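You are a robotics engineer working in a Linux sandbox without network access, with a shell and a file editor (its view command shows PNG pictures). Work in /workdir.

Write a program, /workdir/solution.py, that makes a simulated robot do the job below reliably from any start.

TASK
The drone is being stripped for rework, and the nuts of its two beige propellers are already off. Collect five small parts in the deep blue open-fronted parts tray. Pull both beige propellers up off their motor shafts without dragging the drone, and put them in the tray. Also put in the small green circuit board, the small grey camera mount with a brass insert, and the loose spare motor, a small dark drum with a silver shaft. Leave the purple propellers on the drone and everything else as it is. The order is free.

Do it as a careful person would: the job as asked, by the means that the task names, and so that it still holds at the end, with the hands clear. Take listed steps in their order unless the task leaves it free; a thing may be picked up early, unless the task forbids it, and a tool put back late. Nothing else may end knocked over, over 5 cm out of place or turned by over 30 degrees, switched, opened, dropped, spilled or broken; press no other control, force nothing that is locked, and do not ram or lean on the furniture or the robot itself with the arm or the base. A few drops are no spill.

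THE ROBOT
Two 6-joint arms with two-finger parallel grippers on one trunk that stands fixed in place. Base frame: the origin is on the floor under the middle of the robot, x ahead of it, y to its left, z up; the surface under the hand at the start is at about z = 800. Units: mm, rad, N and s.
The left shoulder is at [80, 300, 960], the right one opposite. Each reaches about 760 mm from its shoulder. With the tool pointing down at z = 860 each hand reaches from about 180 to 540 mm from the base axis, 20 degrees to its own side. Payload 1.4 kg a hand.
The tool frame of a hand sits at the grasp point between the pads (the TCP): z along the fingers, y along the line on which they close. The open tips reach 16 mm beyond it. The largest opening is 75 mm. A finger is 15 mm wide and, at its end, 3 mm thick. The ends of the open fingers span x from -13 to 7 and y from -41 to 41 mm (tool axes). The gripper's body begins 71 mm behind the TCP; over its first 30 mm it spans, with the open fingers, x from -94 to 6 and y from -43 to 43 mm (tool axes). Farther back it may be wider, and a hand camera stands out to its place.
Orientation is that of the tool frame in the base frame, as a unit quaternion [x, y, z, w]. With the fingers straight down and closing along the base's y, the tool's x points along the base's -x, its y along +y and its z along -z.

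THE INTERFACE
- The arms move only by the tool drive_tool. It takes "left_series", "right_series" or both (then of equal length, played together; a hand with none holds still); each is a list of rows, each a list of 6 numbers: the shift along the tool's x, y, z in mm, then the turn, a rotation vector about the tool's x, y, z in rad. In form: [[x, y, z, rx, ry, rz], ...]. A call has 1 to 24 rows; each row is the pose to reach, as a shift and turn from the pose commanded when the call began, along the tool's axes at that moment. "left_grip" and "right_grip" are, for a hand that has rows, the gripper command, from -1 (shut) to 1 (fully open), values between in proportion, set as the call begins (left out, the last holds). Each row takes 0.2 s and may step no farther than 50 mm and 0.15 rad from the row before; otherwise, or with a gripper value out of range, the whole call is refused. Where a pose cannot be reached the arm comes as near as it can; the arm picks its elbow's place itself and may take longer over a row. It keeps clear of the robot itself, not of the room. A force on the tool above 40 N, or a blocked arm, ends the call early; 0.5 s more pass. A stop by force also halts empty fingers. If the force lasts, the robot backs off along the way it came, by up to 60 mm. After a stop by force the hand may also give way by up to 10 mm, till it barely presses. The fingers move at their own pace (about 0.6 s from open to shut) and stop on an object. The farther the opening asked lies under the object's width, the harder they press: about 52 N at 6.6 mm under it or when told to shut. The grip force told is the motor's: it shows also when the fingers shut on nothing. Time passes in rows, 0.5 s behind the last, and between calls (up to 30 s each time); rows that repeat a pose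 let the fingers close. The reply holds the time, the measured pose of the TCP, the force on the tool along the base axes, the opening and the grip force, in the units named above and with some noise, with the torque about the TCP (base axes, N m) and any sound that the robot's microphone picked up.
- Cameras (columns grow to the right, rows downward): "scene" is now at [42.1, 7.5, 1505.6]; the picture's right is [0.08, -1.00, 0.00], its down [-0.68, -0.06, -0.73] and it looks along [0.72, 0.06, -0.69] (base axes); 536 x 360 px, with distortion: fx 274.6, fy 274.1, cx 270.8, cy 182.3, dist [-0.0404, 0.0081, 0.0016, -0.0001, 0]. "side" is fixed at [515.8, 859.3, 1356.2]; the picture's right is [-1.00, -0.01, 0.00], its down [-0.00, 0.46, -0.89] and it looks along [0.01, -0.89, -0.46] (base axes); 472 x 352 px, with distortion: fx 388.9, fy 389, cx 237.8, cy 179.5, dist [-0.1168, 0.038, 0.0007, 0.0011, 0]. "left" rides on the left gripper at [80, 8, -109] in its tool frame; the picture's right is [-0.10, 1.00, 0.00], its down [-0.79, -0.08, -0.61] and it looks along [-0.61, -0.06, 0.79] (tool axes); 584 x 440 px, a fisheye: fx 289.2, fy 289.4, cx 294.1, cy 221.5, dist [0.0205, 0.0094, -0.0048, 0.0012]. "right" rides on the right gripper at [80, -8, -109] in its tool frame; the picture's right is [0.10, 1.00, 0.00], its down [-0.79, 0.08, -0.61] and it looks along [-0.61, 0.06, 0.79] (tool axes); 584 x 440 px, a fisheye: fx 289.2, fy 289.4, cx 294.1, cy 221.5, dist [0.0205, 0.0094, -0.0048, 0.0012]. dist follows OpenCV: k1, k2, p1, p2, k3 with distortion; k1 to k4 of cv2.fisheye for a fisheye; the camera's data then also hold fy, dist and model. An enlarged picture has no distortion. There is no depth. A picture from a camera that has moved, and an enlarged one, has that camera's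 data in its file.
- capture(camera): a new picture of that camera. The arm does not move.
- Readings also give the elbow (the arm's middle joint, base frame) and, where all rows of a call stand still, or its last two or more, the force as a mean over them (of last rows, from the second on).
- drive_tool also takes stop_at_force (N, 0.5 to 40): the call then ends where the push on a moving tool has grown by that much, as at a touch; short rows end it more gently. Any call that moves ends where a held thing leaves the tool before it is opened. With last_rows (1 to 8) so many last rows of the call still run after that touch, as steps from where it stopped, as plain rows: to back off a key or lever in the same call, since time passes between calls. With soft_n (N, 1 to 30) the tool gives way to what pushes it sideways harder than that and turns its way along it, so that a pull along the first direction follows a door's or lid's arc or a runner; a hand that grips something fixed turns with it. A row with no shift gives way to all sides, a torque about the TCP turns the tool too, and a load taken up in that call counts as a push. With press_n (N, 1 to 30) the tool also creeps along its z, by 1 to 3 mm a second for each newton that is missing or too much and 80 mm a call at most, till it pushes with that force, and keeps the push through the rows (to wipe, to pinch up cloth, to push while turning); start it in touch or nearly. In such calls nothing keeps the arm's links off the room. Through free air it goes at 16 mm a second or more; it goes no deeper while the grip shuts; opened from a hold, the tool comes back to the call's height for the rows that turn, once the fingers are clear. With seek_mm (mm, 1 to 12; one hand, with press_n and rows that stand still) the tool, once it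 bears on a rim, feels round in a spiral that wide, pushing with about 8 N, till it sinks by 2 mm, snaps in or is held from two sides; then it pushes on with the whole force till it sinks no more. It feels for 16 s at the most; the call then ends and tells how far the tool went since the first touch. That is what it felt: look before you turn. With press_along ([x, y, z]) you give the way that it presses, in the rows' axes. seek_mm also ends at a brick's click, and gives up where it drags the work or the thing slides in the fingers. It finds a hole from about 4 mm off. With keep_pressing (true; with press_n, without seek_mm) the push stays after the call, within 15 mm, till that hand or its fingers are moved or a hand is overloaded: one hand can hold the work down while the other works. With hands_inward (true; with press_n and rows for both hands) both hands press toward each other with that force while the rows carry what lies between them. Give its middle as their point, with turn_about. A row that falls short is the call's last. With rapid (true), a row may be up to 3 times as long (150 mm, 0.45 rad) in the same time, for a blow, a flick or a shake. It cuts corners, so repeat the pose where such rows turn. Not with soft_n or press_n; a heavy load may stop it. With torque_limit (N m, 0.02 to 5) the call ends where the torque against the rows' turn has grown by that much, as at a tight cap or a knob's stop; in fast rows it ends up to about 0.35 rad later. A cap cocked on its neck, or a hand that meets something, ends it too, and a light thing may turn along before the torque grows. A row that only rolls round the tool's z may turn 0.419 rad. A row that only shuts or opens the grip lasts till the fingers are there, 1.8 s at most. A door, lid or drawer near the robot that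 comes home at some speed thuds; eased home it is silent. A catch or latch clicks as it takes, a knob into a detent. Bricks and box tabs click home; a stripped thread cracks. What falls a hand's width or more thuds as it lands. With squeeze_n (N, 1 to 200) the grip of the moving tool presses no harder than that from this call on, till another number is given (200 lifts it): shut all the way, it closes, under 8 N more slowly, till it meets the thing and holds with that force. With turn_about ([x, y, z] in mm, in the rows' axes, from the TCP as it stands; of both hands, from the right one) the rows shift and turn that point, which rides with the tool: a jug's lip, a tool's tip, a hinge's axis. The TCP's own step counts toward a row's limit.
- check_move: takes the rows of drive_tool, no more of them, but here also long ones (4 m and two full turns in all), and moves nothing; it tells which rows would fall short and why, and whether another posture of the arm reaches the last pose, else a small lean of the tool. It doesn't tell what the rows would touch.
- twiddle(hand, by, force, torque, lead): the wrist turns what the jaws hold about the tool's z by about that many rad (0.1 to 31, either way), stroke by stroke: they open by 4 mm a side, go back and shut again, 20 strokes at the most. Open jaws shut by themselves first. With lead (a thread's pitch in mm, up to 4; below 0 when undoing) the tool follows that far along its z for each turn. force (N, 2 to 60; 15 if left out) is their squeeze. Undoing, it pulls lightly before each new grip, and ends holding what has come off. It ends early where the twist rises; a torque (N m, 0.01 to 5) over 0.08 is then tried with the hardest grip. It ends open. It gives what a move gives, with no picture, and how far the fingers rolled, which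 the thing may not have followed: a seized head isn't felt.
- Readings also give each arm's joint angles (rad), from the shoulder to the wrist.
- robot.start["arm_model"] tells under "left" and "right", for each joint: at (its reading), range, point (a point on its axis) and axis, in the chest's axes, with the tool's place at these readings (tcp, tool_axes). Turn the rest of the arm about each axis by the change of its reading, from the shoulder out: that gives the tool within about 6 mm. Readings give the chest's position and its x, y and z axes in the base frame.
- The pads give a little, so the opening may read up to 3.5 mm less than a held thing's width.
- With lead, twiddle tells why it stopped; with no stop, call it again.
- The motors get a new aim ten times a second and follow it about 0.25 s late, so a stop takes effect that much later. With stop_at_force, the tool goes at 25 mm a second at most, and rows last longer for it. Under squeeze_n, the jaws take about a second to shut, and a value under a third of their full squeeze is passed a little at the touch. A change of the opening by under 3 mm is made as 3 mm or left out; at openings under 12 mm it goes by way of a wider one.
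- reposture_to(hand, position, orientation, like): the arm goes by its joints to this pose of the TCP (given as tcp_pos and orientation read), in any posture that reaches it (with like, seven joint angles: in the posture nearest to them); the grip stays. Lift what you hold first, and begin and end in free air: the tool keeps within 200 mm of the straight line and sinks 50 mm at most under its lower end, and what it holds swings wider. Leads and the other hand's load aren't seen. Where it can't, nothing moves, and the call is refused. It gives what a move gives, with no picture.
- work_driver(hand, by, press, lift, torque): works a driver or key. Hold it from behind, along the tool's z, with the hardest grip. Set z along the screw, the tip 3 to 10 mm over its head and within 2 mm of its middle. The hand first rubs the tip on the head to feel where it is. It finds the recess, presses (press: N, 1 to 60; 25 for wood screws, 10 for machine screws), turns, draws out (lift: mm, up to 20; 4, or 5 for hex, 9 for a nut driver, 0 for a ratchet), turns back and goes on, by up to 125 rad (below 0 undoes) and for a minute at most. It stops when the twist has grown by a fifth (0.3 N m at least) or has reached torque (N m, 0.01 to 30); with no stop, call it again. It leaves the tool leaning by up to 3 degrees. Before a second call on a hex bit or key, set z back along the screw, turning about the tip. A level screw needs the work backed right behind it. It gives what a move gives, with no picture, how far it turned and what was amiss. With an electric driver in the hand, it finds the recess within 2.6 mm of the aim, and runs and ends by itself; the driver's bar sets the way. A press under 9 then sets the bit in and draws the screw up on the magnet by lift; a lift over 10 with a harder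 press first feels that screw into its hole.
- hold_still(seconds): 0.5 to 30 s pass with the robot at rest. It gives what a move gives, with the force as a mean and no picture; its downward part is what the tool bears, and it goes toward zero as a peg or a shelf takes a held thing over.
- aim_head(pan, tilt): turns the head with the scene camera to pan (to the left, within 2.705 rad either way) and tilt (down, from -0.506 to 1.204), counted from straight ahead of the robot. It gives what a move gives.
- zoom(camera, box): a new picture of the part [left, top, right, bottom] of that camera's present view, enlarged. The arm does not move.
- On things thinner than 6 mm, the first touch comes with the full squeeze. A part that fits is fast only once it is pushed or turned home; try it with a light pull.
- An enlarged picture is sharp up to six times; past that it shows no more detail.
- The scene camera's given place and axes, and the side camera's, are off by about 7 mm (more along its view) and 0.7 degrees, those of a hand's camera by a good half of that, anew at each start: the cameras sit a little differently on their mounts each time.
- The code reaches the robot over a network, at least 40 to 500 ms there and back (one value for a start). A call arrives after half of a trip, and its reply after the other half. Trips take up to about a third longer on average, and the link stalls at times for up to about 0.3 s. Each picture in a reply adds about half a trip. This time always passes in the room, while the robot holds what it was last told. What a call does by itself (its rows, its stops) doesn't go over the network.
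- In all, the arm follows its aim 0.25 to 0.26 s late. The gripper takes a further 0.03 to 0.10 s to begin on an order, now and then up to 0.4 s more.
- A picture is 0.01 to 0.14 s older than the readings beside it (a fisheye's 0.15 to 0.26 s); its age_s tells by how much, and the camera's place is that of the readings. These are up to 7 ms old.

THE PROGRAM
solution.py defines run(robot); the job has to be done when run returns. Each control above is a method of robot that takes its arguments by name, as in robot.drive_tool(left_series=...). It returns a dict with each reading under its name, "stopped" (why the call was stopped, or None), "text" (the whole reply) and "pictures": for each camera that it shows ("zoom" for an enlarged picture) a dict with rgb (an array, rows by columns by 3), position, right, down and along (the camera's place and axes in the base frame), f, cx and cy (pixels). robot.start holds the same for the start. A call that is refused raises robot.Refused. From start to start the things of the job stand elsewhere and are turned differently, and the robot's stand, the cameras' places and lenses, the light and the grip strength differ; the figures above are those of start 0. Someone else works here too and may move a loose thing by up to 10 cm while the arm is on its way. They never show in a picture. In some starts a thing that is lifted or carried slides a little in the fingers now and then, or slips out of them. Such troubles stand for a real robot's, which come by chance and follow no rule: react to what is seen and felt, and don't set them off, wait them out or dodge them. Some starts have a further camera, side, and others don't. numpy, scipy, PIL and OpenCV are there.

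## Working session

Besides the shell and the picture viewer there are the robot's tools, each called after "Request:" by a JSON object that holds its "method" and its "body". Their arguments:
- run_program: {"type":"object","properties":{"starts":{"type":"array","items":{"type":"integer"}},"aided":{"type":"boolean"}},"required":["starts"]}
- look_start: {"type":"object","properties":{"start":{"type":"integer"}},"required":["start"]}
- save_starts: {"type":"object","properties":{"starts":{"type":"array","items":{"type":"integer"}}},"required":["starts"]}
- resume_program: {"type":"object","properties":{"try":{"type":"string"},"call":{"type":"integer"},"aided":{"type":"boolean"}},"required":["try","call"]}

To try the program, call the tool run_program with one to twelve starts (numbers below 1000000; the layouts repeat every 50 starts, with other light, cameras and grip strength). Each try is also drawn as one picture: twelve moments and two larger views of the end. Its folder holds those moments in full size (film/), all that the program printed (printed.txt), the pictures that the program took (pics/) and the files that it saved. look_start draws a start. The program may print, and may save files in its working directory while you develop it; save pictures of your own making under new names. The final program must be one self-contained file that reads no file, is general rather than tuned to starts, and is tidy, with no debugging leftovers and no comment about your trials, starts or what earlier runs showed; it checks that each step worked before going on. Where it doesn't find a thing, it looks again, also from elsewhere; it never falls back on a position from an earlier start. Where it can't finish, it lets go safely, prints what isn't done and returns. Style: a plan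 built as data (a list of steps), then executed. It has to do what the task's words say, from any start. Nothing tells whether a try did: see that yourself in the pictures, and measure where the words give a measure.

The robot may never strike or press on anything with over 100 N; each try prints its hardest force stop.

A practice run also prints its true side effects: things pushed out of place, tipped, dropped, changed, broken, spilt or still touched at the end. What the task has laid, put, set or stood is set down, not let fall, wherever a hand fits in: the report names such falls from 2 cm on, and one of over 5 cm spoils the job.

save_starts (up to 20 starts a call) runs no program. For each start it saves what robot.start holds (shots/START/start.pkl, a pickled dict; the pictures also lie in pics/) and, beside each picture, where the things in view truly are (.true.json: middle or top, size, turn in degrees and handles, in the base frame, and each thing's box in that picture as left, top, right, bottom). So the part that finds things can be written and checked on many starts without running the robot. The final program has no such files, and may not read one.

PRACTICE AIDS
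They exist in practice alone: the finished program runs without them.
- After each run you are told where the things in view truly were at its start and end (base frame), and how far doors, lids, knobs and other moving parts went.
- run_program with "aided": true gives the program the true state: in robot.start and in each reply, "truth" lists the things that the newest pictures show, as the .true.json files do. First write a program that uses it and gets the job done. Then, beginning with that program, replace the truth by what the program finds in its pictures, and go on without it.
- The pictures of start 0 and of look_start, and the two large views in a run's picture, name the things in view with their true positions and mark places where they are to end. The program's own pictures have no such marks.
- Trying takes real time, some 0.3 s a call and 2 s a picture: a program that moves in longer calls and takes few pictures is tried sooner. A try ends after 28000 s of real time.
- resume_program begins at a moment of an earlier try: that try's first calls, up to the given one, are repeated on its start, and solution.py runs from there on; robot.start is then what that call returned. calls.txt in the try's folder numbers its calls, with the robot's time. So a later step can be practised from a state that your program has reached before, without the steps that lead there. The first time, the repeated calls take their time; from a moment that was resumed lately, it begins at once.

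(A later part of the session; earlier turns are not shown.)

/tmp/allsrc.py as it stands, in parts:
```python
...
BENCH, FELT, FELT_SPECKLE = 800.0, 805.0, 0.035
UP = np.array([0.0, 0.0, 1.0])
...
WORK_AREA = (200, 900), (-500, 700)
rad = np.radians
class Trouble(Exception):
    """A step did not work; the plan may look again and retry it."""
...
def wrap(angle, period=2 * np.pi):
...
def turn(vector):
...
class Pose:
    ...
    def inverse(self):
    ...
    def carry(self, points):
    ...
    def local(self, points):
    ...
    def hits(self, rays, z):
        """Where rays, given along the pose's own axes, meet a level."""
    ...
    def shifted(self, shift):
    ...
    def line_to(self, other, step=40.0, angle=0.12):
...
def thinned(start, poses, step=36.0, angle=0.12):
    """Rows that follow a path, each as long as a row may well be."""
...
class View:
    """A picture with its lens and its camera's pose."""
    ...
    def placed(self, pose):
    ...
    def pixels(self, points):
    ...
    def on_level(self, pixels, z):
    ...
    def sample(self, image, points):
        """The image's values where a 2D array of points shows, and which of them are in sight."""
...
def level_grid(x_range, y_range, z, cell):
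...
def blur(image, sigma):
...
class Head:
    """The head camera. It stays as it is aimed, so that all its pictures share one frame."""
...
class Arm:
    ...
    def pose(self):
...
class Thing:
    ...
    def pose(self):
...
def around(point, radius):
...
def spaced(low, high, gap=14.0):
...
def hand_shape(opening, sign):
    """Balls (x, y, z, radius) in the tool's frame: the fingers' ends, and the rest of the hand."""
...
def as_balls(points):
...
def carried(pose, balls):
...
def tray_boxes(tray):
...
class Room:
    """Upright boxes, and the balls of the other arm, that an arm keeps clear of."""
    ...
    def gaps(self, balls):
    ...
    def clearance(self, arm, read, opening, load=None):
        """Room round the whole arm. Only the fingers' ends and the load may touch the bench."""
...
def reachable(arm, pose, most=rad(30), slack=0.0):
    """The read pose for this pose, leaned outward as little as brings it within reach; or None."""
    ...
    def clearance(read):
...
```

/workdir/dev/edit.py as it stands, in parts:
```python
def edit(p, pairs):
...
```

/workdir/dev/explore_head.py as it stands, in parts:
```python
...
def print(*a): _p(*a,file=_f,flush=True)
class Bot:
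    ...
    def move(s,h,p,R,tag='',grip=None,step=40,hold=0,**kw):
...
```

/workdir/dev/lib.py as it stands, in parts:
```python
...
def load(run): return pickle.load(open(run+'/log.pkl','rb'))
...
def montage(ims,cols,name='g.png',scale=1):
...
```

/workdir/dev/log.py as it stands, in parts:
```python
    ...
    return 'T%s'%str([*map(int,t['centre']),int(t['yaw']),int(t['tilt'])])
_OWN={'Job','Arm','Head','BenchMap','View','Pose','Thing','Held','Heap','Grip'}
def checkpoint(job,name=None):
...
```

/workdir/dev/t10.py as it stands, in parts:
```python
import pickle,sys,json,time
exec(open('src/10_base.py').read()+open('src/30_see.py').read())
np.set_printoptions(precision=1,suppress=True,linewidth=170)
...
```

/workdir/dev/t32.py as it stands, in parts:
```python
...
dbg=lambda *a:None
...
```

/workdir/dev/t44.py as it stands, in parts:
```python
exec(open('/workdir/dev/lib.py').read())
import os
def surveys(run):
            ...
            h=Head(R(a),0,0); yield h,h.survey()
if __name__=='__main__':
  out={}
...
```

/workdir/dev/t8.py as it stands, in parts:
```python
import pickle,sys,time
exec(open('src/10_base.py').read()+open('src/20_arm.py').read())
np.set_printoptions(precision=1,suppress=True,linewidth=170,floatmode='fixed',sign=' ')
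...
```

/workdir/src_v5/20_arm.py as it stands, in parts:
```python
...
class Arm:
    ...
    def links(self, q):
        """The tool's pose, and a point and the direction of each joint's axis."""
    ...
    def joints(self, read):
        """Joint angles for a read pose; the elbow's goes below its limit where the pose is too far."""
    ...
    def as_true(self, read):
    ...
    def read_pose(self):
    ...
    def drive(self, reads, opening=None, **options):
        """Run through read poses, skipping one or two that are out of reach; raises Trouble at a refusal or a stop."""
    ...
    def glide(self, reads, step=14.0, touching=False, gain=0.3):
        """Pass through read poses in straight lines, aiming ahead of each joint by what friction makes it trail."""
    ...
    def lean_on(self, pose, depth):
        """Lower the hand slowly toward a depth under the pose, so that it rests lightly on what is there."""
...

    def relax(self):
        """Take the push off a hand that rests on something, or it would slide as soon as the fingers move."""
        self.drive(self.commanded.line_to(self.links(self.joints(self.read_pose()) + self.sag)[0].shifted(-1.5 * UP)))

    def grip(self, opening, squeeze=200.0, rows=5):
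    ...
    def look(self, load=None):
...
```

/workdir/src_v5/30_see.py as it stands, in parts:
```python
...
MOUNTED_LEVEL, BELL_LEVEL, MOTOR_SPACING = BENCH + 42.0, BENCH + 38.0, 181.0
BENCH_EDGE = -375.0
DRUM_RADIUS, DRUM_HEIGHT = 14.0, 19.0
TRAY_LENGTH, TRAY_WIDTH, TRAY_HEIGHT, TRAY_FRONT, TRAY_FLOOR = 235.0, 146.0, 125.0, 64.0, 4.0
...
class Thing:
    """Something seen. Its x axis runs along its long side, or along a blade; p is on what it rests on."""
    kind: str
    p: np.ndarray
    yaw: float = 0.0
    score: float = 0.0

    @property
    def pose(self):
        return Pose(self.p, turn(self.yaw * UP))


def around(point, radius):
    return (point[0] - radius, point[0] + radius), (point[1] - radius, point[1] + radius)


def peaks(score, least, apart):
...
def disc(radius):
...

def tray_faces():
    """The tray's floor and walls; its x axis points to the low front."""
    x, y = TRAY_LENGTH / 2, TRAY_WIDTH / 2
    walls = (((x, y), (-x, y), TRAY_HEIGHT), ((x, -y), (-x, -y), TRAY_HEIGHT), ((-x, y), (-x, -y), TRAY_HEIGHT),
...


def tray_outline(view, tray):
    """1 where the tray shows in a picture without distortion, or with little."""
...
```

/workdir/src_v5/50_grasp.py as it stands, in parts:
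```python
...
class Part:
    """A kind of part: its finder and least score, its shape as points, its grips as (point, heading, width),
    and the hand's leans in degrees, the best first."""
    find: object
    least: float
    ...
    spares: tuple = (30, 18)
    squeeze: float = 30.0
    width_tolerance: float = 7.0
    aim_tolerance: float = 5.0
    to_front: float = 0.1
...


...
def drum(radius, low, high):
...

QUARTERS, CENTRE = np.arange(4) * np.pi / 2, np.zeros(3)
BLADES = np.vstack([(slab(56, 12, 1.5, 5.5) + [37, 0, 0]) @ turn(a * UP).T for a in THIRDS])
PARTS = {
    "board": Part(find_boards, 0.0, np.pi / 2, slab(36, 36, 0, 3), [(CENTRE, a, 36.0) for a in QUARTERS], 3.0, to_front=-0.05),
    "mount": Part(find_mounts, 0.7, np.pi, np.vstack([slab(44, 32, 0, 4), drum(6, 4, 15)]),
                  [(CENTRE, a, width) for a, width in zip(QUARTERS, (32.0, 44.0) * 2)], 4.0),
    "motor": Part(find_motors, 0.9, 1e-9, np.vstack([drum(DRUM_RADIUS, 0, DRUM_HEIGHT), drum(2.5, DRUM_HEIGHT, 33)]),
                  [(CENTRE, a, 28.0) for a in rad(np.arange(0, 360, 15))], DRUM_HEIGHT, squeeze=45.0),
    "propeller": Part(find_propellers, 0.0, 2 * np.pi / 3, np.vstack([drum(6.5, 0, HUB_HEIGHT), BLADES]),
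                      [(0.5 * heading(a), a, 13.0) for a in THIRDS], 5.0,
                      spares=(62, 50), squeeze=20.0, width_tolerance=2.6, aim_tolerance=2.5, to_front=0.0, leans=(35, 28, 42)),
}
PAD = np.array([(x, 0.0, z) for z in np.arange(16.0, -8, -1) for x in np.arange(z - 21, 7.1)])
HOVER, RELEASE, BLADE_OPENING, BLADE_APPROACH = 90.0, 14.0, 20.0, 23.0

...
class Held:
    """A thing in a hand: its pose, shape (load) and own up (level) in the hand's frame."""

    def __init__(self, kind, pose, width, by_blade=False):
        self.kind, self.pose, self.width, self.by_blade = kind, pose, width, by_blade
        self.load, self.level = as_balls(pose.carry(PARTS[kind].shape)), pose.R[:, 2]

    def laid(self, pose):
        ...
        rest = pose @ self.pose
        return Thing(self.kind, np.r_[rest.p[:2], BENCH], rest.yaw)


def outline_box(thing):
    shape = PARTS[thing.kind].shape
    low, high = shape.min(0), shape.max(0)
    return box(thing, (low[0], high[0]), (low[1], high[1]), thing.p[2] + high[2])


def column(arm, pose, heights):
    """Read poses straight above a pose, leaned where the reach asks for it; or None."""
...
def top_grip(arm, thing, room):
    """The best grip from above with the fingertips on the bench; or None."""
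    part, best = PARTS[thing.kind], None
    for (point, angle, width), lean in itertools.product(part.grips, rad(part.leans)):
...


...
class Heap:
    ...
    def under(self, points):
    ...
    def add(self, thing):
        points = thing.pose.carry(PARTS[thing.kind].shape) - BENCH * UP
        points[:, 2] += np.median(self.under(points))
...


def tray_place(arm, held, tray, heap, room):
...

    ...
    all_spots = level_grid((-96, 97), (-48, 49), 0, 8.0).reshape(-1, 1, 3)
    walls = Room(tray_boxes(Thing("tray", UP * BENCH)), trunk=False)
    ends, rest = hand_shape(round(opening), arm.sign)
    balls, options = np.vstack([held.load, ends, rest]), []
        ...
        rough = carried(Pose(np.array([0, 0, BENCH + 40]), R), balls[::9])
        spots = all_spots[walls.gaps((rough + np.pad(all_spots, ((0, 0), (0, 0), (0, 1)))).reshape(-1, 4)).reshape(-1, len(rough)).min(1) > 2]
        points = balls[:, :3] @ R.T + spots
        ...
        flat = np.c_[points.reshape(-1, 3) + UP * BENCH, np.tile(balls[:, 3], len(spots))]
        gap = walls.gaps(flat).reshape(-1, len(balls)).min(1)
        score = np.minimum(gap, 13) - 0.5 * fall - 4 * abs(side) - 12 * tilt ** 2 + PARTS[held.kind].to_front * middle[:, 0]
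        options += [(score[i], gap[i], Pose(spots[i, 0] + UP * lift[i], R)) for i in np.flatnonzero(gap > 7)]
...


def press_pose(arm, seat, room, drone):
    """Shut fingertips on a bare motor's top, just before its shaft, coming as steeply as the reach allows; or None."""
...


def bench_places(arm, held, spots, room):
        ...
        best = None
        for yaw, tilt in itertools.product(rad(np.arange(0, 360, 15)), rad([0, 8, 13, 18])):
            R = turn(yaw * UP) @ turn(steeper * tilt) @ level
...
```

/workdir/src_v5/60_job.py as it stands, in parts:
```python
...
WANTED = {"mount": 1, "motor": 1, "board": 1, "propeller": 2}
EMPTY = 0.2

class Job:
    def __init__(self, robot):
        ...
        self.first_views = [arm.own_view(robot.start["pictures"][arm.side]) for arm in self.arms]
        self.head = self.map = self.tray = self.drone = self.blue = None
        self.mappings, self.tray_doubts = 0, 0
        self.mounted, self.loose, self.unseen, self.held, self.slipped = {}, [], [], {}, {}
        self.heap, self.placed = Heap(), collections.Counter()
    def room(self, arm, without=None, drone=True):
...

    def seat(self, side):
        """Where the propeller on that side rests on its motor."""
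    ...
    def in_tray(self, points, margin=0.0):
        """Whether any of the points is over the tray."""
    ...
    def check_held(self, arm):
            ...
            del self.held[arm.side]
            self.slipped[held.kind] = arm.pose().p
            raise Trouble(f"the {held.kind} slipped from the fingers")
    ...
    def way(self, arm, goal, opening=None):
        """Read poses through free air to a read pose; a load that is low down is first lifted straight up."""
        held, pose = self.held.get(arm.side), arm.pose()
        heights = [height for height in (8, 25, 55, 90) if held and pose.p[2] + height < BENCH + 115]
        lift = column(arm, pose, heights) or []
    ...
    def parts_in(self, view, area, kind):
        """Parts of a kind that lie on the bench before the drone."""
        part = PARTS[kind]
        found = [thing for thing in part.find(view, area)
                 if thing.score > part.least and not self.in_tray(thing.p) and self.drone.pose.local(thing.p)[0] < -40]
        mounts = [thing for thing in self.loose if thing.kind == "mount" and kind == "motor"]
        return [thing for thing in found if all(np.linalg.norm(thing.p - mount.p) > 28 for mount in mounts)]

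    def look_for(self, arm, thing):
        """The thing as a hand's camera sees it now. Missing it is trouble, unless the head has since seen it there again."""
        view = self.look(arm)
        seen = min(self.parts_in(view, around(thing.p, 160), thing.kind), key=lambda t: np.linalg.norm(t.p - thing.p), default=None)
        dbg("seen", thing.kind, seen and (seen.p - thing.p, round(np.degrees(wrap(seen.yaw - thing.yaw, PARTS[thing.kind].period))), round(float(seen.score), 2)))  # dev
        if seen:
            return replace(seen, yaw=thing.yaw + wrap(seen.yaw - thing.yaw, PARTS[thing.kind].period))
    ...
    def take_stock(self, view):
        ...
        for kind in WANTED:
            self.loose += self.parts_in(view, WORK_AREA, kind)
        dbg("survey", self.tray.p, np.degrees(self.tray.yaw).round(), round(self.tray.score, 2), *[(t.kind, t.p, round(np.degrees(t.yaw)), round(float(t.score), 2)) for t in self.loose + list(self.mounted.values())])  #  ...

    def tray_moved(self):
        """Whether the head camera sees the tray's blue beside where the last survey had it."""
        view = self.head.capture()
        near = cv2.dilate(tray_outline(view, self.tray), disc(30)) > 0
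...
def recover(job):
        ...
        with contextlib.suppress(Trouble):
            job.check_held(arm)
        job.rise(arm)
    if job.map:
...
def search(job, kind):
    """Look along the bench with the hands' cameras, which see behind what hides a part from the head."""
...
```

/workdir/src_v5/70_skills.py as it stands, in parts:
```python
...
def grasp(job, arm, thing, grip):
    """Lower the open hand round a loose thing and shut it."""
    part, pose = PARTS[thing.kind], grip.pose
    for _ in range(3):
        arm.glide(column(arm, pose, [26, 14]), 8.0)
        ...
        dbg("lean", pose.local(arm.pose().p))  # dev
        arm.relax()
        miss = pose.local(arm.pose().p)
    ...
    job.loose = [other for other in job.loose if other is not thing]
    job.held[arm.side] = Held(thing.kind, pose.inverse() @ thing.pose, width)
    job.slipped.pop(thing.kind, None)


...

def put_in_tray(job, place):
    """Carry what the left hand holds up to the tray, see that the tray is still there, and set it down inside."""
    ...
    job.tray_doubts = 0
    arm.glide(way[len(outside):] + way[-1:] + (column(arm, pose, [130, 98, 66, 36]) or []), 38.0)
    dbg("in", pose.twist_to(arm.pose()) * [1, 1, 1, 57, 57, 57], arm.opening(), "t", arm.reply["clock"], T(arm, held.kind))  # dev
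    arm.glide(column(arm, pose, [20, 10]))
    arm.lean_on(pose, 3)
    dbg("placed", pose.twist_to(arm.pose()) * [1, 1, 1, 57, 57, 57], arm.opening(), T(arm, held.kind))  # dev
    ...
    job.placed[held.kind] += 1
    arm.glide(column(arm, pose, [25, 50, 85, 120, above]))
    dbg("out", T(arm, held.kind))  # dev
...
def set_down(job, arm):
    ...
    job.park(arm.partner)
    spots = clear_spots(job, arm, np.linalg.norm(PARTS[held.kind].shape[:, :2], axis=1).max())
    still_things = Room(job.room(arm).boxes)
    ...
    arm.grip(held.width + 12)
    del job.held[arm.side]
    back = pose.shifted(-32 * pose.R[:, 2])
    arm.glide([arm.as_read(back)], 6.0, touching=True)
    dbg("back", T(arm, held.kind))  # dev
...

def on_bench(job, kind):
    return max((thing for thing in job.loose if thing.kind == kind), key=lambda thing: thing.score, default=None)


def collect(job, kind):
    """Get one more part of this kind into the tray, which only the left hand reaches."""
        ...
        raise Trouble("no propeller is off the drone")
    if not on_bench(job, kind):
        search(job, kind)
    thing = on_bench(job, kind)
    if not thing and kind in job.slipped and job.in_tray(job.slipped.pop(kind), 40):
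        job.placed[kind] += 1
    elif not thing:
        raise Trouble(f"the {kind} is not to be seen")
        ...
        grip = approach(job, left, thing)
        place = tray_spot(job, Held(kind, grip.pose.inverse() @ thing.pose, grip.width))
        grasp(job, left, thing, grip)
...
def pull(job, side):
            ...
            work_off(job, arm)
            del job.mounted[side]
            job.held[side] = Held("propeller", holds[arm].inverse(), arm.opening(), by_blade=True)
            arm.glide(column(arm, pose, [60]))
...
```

```bash
cd /workdir && cat > dev/t63.py <<'E'
exec(open('/workdir/dev/t44.py').read().split("if __name__")[0])
D={}
for run in sorted(glob.glob('/workdir/runs/032*')):
    vs=[v for h,v in surveys(run)]
    st,log=load(run)
    tr=[]
    for l in open(run+'/out.txt'):
        m=re.match(r"\[(\d+)\] TRUE (\w+) \[(.*)\] (\S+) (\S+)",l)
        if m: tr.append((m[2],np.array(m[3].split(','),float),float(m[4]),float(m[5]),int(m[1])))
    D[run[-3:]]=([v.__dict__|{'pose':(v.pose.p,v.pose.R)} for v in (vs[0],vs[-1])],tr)
pickle.dump(D,open('/workdir/dev/drops.pkl','wb'))
E
python3 dev/t63.py && cat > dev/t64.py <<'E'
exec(open('/workdir/dev/lib.py').read())
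def mk(d):
    v=View.__new__(View);v.__dict__=dict(d);v.pose=Pose(*d['pose']);return v
D={k:([mk(d) for d in vs],tr) for k,(vs,tr) in pickle.load(open('/workdir/dev/drops.pkl','rb')).items()}
if __name__=='__main__':
    ims=[]
    for k,(vs,tr) in D.items():
        for kind,p,yaw,tilt,n in tr:
            if (tilt>5 or p[2]>803 and kind=='board') and p[2]>700:
                g=level_grid(*around(p,60),BENCH,0.5)
                im=vs[1].sample(vs[1].rgb,g)[0][::-1,::-1].astype(np.uint8).copy()
                cv2.putText(im,f'{k} {kind} {tilt:.0f}',(2,12),0,.45,(255,255,0));ims.append(im)
    montage(ims,5)
    montage([D[k][0][1].rgb for k in('100','113')],1,'h.png',0.6)
E
python3 dev/t64.py
```

```text
(no output)
```

View /workdir/view/g.png

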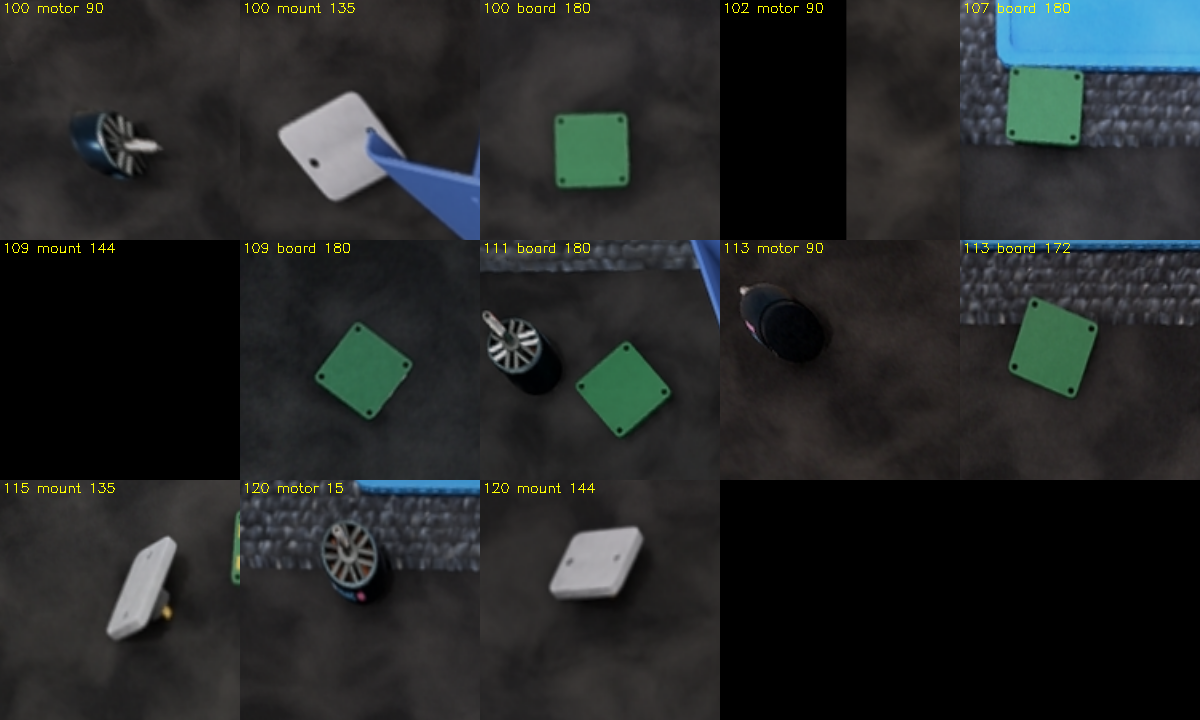

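View /workdir/view/h.png

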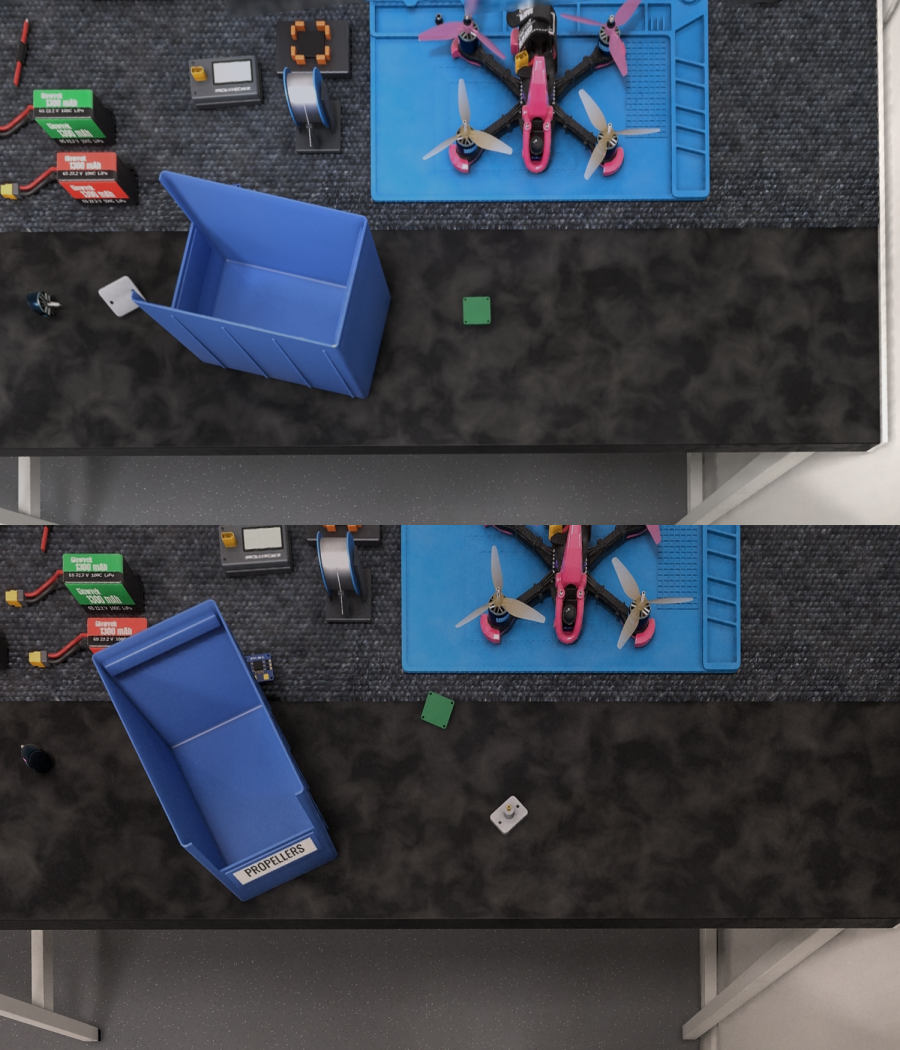

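```bash
cd /workdir && cat > dev/t65.py <<'E'
exec(open('/workdir/dev/t64.py').read().split("if __name__")[0])
def change(a,b):
    d=blur(np.log(b.rgb+10.0)-np.log(a.rgb+10.0),1.2)
    d-=np.median(d[::8,::8],axis=(0,1))
    return abs(d).max(-1)
ims=[]
for k in ('100','113','120','107'):
    vs,tr=D[k]
    ims.append(change(*vs)*400)
montage(ims,2,scale=0.5)
E
python3 dev/t65.py
```

```text
(no output)
```

View /workdir/view/g.png

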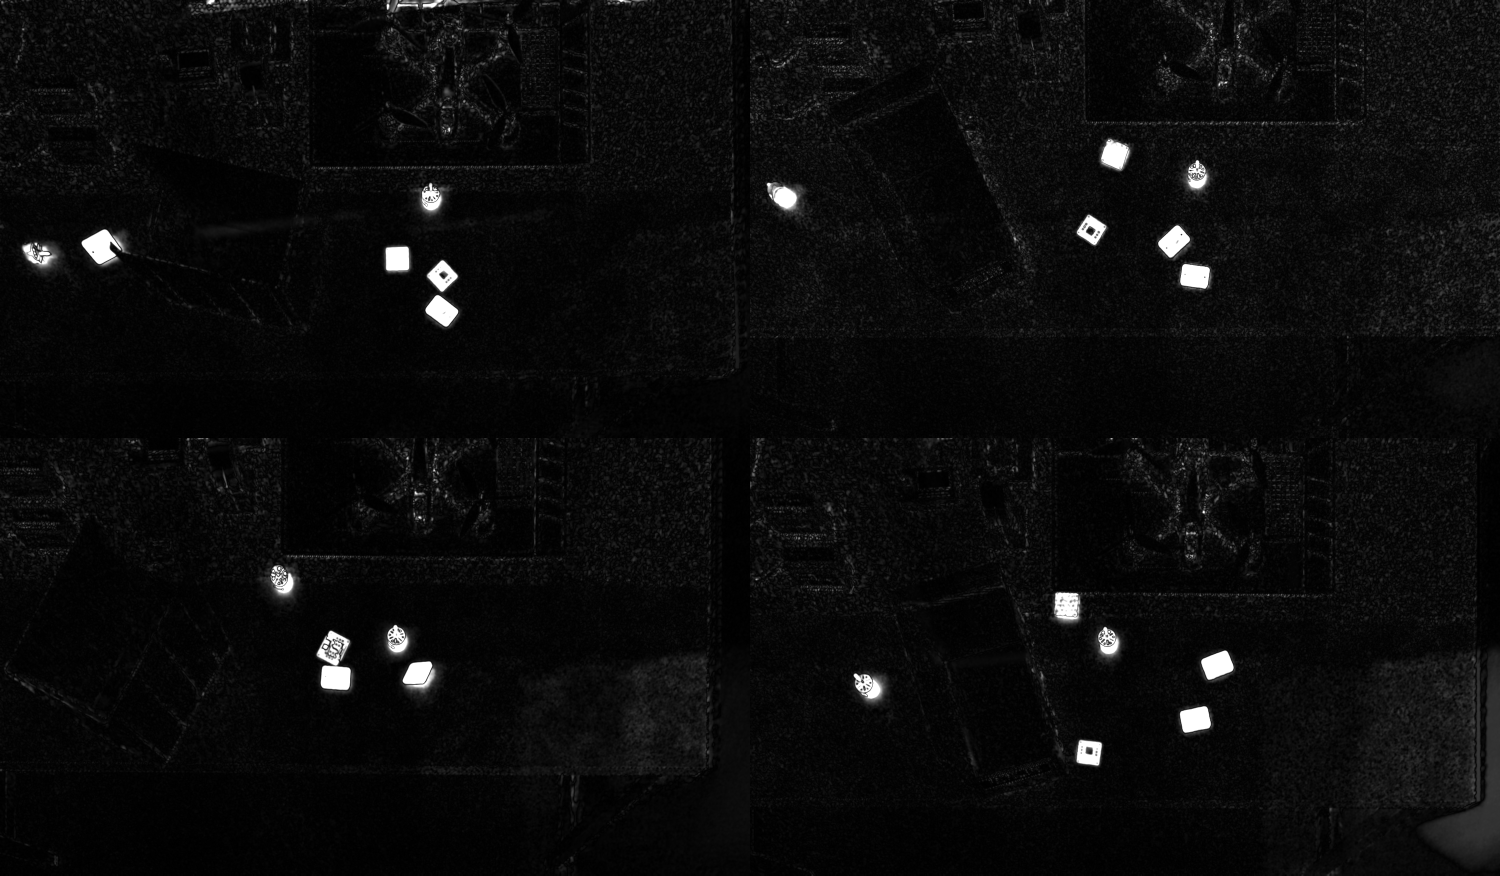

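```bash
cd /workdir && cat dev/edit.py && cat > /tmp/e1.py <<'E'
exec(open('/workdir/dev/edit.py').read())
edit('src/20_arm.py',[
('''    def relax(self):
        """Take the push off a hand that rests on something, or it would slide as soon as the fingers move."""
        self.drive(self.commanded.line_to(self.links(self.joints(self.read_pose()) + self.sag)[0].shifted(-1.5 * UP)))
''','''    def relax(self, depth):
        """Ease the push of a hand that rests on something, or it would slide as soon as the fingers move."""
        self.drive(self.commanded.line_to(self.links(self.joints(self.read_pose()) + self.sag)[0].shifted(-depth * UP)))
''')])
edit('src/30_see.py',[
('''    score: float = 0.0

    @property
    def pose(self):
        return Pose(self.p, turn(self.yaw * UP))
''','''    score: float = 0.0
    toppled: bool = False

    @property
    def pose(self):
        return Pose(self.p, turn(self.yaw * UP))

    @property
    def part(self):
        return TOPPLED if self.toppled else PARTS[self.kind]
'''),
('''def tray_faces():''','''def footprint(view, things, spread=0):
    """True where the things show in a picture, spread by some pixels."""
    drawn = np.zeros((view.height, view.width), np.uint8)
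    for thing in things:
        for pixel in view.pixels(thing.pose.carry(thing.part.shape)).astype(int):
            cv2.circle(drawn, pixel.tolist(), 4 + spread, 1, -1)
    return drawn > 0


class BareBench:
    """The first survey with the loose parts painted out; it shows what has come to lie on the bench since."""

    def __init__(self, view, parts, tray):
        self.rgb, self.hidden = view.rgb.copy(), tray_outline(view, tray) > 0
        for part in parts:
            self.rgb[footprint(view, [part], 12)] = np.median(view.rgb[footprint(view, [part], 50) & ~self.hidden], axis=0)

    def changes(self, view):
        step = blur(np.log(view.rgb + 10.0) - np.log(self.rgb + 10.0), 1.2)
        changed = (abs(step - np.median(step[::8, ::8], axis=(0, 1))).max(-1) > 0.4).astype(np.uint8)
        return cv2.morphologyEx(cv2.morphologyEx(changed, cv2.MORPH_CLOSE, disc(3)), cv2.MORPH_OPEN, disc(3)) > 0

    def lumps(self, view, parts, tray):
        """The places of small new things that are none of these parts, such as a part that lies on its side."""
        trays = cv2.dilate((self.hidden | (tray_outline(view, tray) > 0)).astype(np.uint8), disc(7)) > 0
        rest = self.changes(view) & ~trays & ~footprint(view, parts, 16)
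        _, _, stats, middles = cv2.connectedComponentsWithStats(rest.astype(np.uint8))
        return [view.on_level(middle, BENCH + 12) - 12 * UP for (*_, width, height, area), middle in zip(stats, middles)
                if area * Head.CELL ** 2 > 350 and max(width, height) * Head.CELL < 80]


def tray_faces():''')])
edit('src/50_grasp.py',[
('''    """A kind of part: its finder and least score, its shape as points, its grips as (point, heading, width),
    and the hand's leans in degrees, the best first."""''',
'''    """A kind of part: its finder and least score, its shape as points, its grips as (point, heading, width),
    how far under the bench the shutting fingers aim, and the hand's leans in degrees, the best first."""'''),
('''    squeeze: float = 30.0
''','''    squeeze: float = 30.0
    press: float = 2.0
'''),
('''[(CENTRE, a, 36.0) for a in QUARTERS], 3.0, to_front=-0.05),''','''[(CENTRE, a, 36.0) for a in QUARTERS], 3.0,
                  press=4.5, to_front=-0.05),'''),
('''zip(QUARTERS, (32.0, 44.0) * 2)], 4.0),''','''zip(QUARTERS, (32.0, 44.0) * 2)], 4.0, press=3.5),'''),
('''QUARTERS, CENTRE = np.arange(4) * np.pi / 2, np.zeros(3)''','''QUARTERS, ALL_ROUND, CENTRE = np.arange(4) * np.pi / 2, rad(np.arange(0, 360, 15)), np.zeros(3)'''),
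('''for a in rad(np.arange(0, 360, 15))], DRUM_HEIGHT''','''for a in ALL_ROUND], DRUM_HEIGHT'''),
('''Part(find_propellers, 0.0,''','''Part(find_propellers, 0.3,'''),
('''PAD = np''','''TOPPLED = Part(None, 0.0, 1e-9, drum(25, 0, 28), [(CENTRE, a, 35.0) for a in ALL_ROUND], 16.0,
               spares=(40, 32), squeeze=40.0, width_tolerance=25.0, aim_tolerance=6.0)
PAD = np'''),
('''    """A thing in a hand: its pose, shape (load) and own up (level) in the hand's frame."""

    def __init__(self, kind, pose, width, by_blade=False):
        self.kind, self.pose, self.width, self.by_blade = kind, pose, width, by_blade
        self.load, self.level = as_balls(pose.carry(PARTS[kind].shape)), pose.R[:, 2]
''','''    """A thing in a hand: its pose, shape (load) and own up (level) in the hand's frame."""

    def __init__(self, thing, pose, width, by_blade=False):
        self.thing, self.kind, self.pose, self.width, self.by_blade = thing, thing.kind, pose, width, by_blade
        self.load, self.level = as_balls(pose.carry(thing.part.shape)), pose.R[:, 2]
'''),
('''        return Thing(self.kind, np.r_[rest.p[:2], BENCH], rest.yaw)''','''        return replace(self.thing, p=np.r_[rest.p[:2], BENCH], yaw=rest.yaw)'''),
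('''    shape = PARTS[thing.kind].shape
    low, high = shape.min(0), shape.max(0)''','''    low, high = thing.part.shape.min(0), thing.part.shape.max(0)'''),
('''    part, best = PARTS[thing.kind], None''','''    part, best = thing.part, None'''),
('''thing.pose.carry(PARTS[thing.kind].shape) - BENCH''','''thing.pose.carry(thing.part.shape) - BENCH'''),
('''PARTS[held.kind].to_front''','''held.thing.part.to_front'''),
('''    walls = Room(tray_boxes(Thing("tray", UP * BENCH)), trunk=False)
''',''),
('''all_spots[walls.gaps(''','''all_spots[TRAY_WALLS.gaps('''),
('''gap = walls.gaps(flat)''','''gap = TRAY_WALLS.gaps(flat)'''),
('''HOVER, RELEASE,''','''TRAY_WALLS = Room(tray_boxes(Thing("tray", UP * BENCH)), trunk=False)
HOVER, RELEASE,'''),
('''def press_pose(''','''def tray_entries(arm, held, tray, heap, place, room):
    """For each of the tray's walls, the lowest way in over it and down to just above a place, as read poses."""
    balls = np.vstack([held.load, *hand_shape(round(held.width), arm.sign)])
    for out in map(heading, QUARTERS):
        length = abs(out[:2]) @ [TRAY_LENGTH / 2, TRAY_WIDTH / 2] + 50 - out @ place.carry(held.pose.p)
        line = [place.shifted(out * distance) for distance in spaced(0, length, 12)[::-1]]
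        swept = np.vstack([carried(pose, balls) for pose in line])
        least = (heap.under(swept) - swept[:, 2]).max() + 15
        for height in np.arange(max(least, 60), TRAY_HEIGHT + 40, 8):
            if TRAY_WALLS.gaps(swept + [0, 0, BENCH + height - 9, 0]).min() > 9:
                reads = [reachable(arm, (tray.pose @ pose).shifted(height * UP)) for pose in line]
                if all(read and room.clearance(arm, read, held.width, held.load) > 9 for read in reads):
                    down = column(arm, tray.pose @ place, spaced(30, height, 36)[::-1])
                    yield reads[:1] + thinned(reads[0], reads[1:]) + (down or [])
                    break


def press_pose('''),
('''rad(np.arange(0, 360, 15)), rad([0, 8, 13, 18])''','''ALL_ROUND, rad([0, 8, 13, 18])'''),
('''spares=(62, 50), squeeze=20.0,''','''spares=(62, 50), squeeze=20.0, press=1.5,'''),
])
edit('src/60_job.py',[
('''self.head = self.map = self.tray''','''self.head = self.map = self.bare = self.tray'''),
('''self.held, self.slipped = {}''','''self.held, self.last_places = {}'''),
('''self.slipped[held.kind] = arm''','''self.last_places[held.kind] = arm'''),
('''(8, 25, 55, 90) if held and pose.p[2] + height < BENCH + 115]''','''(8, 25, 55) if held and pose.p[2] + height < BENCH + 90]'''),
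('''        found = [thing for thing in part.find(view, area)
                 if thing.score > part.least and not self.in_tray(thing.p) and self.drone.pose.local(thing.p)[0] < -40]
        mounts = [thing for thing in self.loose if thing.kind == "mount" and kind == "motor"]
        return [thing for thing in found if all(np.linalg.norm(thing.p - mount.p) > 28 for mount in mounts)]
''','''        found = [replace(thing, p=self.resting(view, thing.p)) for thing in part.find(view, area)
                 if thing.score > part.least and self.in_the_open(thing.p)]
        mounts = [thing for thing in self.loose if thing.kind == "mount" and kind == "motor"]
        return [thing for thing in found if all(np.linalg.norm(thing.p - mount.p) > 28 for mount in mounts)]

    def in_the_open(self, point):
        return not self.in_tray(point) and BENCH_EDGE - 20 < self.drone.pose.local(point)[0] < -40

    def resting(self, view, point):
        """Where something that seems to lie at this point of the bench does lie, which may be on the felt."""
        return view.pose.hits(view.pose.local(point), FELT) if self.drone.pose.local(point)[0] > FELT_EDGE else point
'''),
('''        view = self.look(arm)
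        seen = min(''','''        view = self.look(arm)
        if thing.toppled:
            return thing
        seen = min('''),
('''PARTS[thing.kind].period))), round''','''thing.part.period))), round'''),
('''wrap(seen.yaw - thing.yaw, PARTS[thing.kind].period))
''','''wrap(seen.yaw - thing.yaw, thing.part.period))
'''),
('''            self.loose += self.parts_in(view, WORK_AREA, kind)
''','''            self.loose += self.parts_in(view, WORK_AREA, kind)
        self.bare = self.bare or BareBench(view, filter(None, map(self.on_bench, SMALL_PARTS)), tray)
        changed = self.bare.changes(view)
        self.loose = [thing for thing in self.loose if changed[footprint(view, [thing])].mean() > 0.25]
        self.loose += self.toppled_parts(view)
'''),
('''    def tray_moved(self):''','''    def toppled_parts(self, view):
        """Small parts that a hand has lost and that no finder knows, from what is new on the bench near by."""
        lumps = [self.resting(view, lump) for lump in self.bare.lumps(view, self.loose, self.tray) if self.in_the_open(lump)]
        for kind, place in self.last_places.items():
            lumps.sort(key=lambda lump: -np.linalg.norm(lump - place))
            if kind in SMALL_PARTS and not self.on_bench(kind) and lumps and np.linalg.norm(lumps[-1] - place) < 450:
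                yield Thing(kind, lumps.pop(), toppled=True)

    def tray_moved(self):'''),
('''    def seat(self, side):''','''    def on_bench(self, kind):
        return max((thing for thing in self.loose if thing.kind == kind), key=lambda thing: thing.score, default=None)

    def seat(self, side):'''),
('''EMPTY = 0.2''','''SMALL_PARTS = ("mount", "motor", "board")
EMPTY = 0.2'''),
])
edit('src/30_see.py',[('''BENCH_EDGE = -375.0''','''BENCH_EDGE, FELT_EDGE = -375.0, -90.0  # ahead of the drone's front motors''')])
edit('src/70_skills.py',[
('''    part, pose = PARTS[thing.kind], grip.pose
''','''    part, pose = thing.part, grip.pose
    job.last_places[thing.kind] = thing.p
'''),
('''arm.relax()''','''arm.relax(part.press)'''),
('''    job.held[arm.side] = Held(thing.kind, pose.inverse() @ thing.pose, width)
    job.slipped.pop(thing.kind, None)
''','''    job.held[arm.side] = Held(thing, pose.inverse() @ thing.pose, width)
    del job.last_places[thing.kind]
'''),
(('def put_in_tray(job, place):','''    job.check_held(arm)
    if job.tray_moved()'''),'''def lowest_way_in(job, place):
    """The way to a place that keeps the load lowest, above all over the other parts: its rows up to the tray, and within."""
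    arm, held, ways = job.left, job.held["left"], []

    def hazard(read):
        load = arm.as_true(read).carry(held.pose.p)
        return max(load[2] - BENCH - 40, 0) * (1 if job.in_tray(load, 20) else 0.1)

    for gate, *inside in tray_entries(arm, held, job.tray, job.heap, place, job.room(arm)):
        with contextlib.suppress(Trouble):
            ways.append((job.way(arm, gate), inside))
    if not ways:
        raise Trouble("no way into the tray")
    dbg("ways", [(len(a), len(b), round(b[0].p[2] - BENCH), round(sum(map(hazard, a + b)))) for a, b in ways])  # dev
    return min(ways, key=lambda way: sum(map(hazard, way[0] + way[1])))


def put_in_tray(job, place):
    """Carry what the left hand holds up to the tray, see that the tray is still there, and set it down inside."""
    arm, held, pose = job.left, job.held["left"], job.tray.pose @ place
    outside, inside = lowest_way_in(job, place)
    dbg("tray", place.p, "tilt", np.degrees(np.arccos(min(1, (place.R @ held.level)[2]))).round(), "rows", len(outside), len(inside), "t", arm.reply["clock"])  # dev
    arm.drive(outside[:-1])
    arm.glide(outside[-1:], 38.0)
'''),
('''    arm.glide(way[len(outside):] + way[-1:] + (column(arm, pose, [130, 98, 66, 36]) or []), 38.0)
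''','''    arm.glide(inside, 38.0)
'''),
('''column(arm, pose, [20, 10]))
    arm.lean_on(pose, 3)''','''column(arm, pose, [18, 10]))
    arm.lean_on(pose, 3)'''),
('''[25, 50, 85, 120, above]''','''[25, 50, 85, 120, TRAY_HEIGHT + 30]'''),
('''np.linalg.norm(PARTS[held.kind].shape[:, :2]''','''np.linalg.norm(held.thing.part.shape[:, :2]'''),
('''    del job.held[arm.side]
    back = pose''','''    del job.held[arm.side]
    job.last_places[held.kind] = pose.p
    back = pose'''),
('''def on_bench(job, kind):
    return max((thing for thing in job.loose if thing.kind == kind), key=lambda thing: thing.score, default=None)


''',''),
('''    if not on_bench(job, kind):
        search(job, kind)
    thing = on_bench(job, kind)
    if not thing and kind in job.slipped and job.in_tray(job.slipped.pop(kind), 40):
        job.placed[kind] += 1
''','''    if not job.on_bench(kind):
        search(job, kind)
    thing = job.on_bench(kind)
    if not thing and kind in job.last_places and job.in_tray(job.last_places[kind], 60):
        print(f"The {kind} was lost over the tray and is not on the bench, so it is taken to have fallen in.")
        del job.last_places[kind]
        job.placed[kind] += 1
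'''),
('''Held(kind, grip.pose.inverse()''','''Held(thing, grip.pose.inverse()'''),
('''            del job.mounted[side]
            job.held[side] = Held("propeller", holds''','''            job.held[side] = Held(job.mounted.pop(side), holds'''),
])
E
python3 /tmp/e1.py && sed -i "s/'Heap','Grip'}/'Heap','Grip','BareBench'}/" dev/log.py && dev/build.sh && grep -n "PARTS\[" src/*.py | cut -c1-140; cat dev/t42.py dev/t32.py
```

```text
def edit(p, pairs):
    p='/workdir/'+p
    s=open(p).read()
    for a,b in pairs:
        if isinstance(a,tuple):
            i=s.index(a[0]);j=s.index(a[1],i) if a[1] else len(s);s=s[:i]+b+s[j:]
        else:
            assert s.count(a)==1,(p,a,s.count(a));s=s.replace(a,b)
    open(p,'w').write(s)
src/30_see.py:29:        return TOPPLED if self.toppled else PARTS[self.kind]
src/60_job.py:107:        part = PARTS[kind]
import sys
__name__='x'
exec(open('/workdir/dev/t32.py').read())
for i in map(int,sys.argv[1:]) if len(sys.argv)>1 else range(29):
    job,L=mkjob(i);out=[f"{i:2d}"];a=job.left
    job.loose=[replace(L[k],p=np.r_[L[k].p[:2],800]) for k in('motor','mount','board') if k in L]
    tt=0
    for n,t in enumerate(list(job.loose)+[None,None]):
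        if t is None:
            t=Thing('propeller',np.array([430.,20,800]),0);R=tool_axes(0,rad(35));pad=PAD@R.T;tip=pad[:,2].min();m=pad[pad[:,2]<tip+5].mean(0)
            g=Grip(Pose(t.p-[m[0],m[1],tip],R),12,0,0)
        else:
            g=top_grip(a,t,job.room(a,t));job.loose=[o for o in job.loose if o is not t]
            if not g: out.append(t.kind[:3]+' R');t=replace(t,p=np.array([430.,20,800]));g=top_grip(a,t,Room())
        held=Held(t.kind,g.pose.inverse()@t.pose,g.width);t0=time.process_time()
        pl=tray_place(a,held,job.tray,job.heap,job.room(a));tt=max(tt,time.process_time()-t0)
        if not pl: out.append('NONE');continue
        P=pl@held.pose;job.heap.add(held.laid(pl))
        out.append(f"{t.kind[:3]} {P.p[0]:.0f},{P.p[1]:.0f} h{P.p[2]-4:.0f} t{np.degrees(np.arccos(min(1,P.R[2,2]))):.0f} g{job.room(a).clearance(a,job.tray.pose@pl,g.width+14,held.load):.0f}")
    print(' | '.join(out),f'{tt:.1f}s',flush=True)
exec(open('/workdir/dev/lib.py').read());exec(open('/workdir/dev/layouts.py').read())
dbg=lambda *a:None
def mkjob(i):
    L=layout(i);job=Job(FakeRobot(i));job.tray=L['tray'];job.drone=drone_at(L['A'].p,L['B'].p)
    for t in (L['A'],L['B']): t.p[2]=838.5
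    job.drone=drone_at(L['A'].p,L['B'].p)
    job.mounted={'left':L['A'],'right':L['B']};job.loose=[]
    job.left.reply=job.right.reply=r=dict(job.left.reply)
    for a in job.arms:
        P=a.links(PARKED[a.side])[0];r[a.side+'_tcp_pos']=P.p;r[a.side+'_orientation']=Rotation.from_matrix(P.R).as_quat();a.commanded=P
    return job,L
def desc(job,arm,pose):
    pr=job.mounted.get(arm.side);room=job.room(arm,pr,False);rd=arm.as_read(pose)
    q=arm.joints(rd);sl=min(arm.slack(arm.as_read(pose.shifted(h*UP))) for h in(0,30,60))
    return f"{'B%4d'%np.degrees(np.arctan2(*(pose.p-pr.p)[1::-1])) if pr else 'P'} hd {np.degrees(np.arctan2(*pose.R[1::-1,2])):4.0f} pit {np.degrees(np.arcsin(-pose.R[2,2])):2.0f} gap {room.clearance(arm,rd,20 if pr else 0):3.0f} sl {sl:.2f}"
if __name__=='__main__':
  for i in range(29):
    job,L=mkjob(i);out=[f"{i:2d} d{L['d'][:2].astype(int)} T{(L['tray'].p-L['A'].p)[:2].astype(int)} {np.degrees(L['tray'].yaw)%360:3.0f}"]
    try:
        P=drone_poses(job);out+=[desc(job,a,P[a]) for a in job.arms]
    except Trouble as t: out.append(str(t))
    for side in('left','right'):
        m=job.mounted.pop(side)
        try: P=drone_poses(job);a=getattr(job,side);out.append(desc(job,a,P[a]))
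        except Trouble as t: out.append(str(t))
        job.mounted[side]=m
    print(' | '.join(out),flush=True)
```

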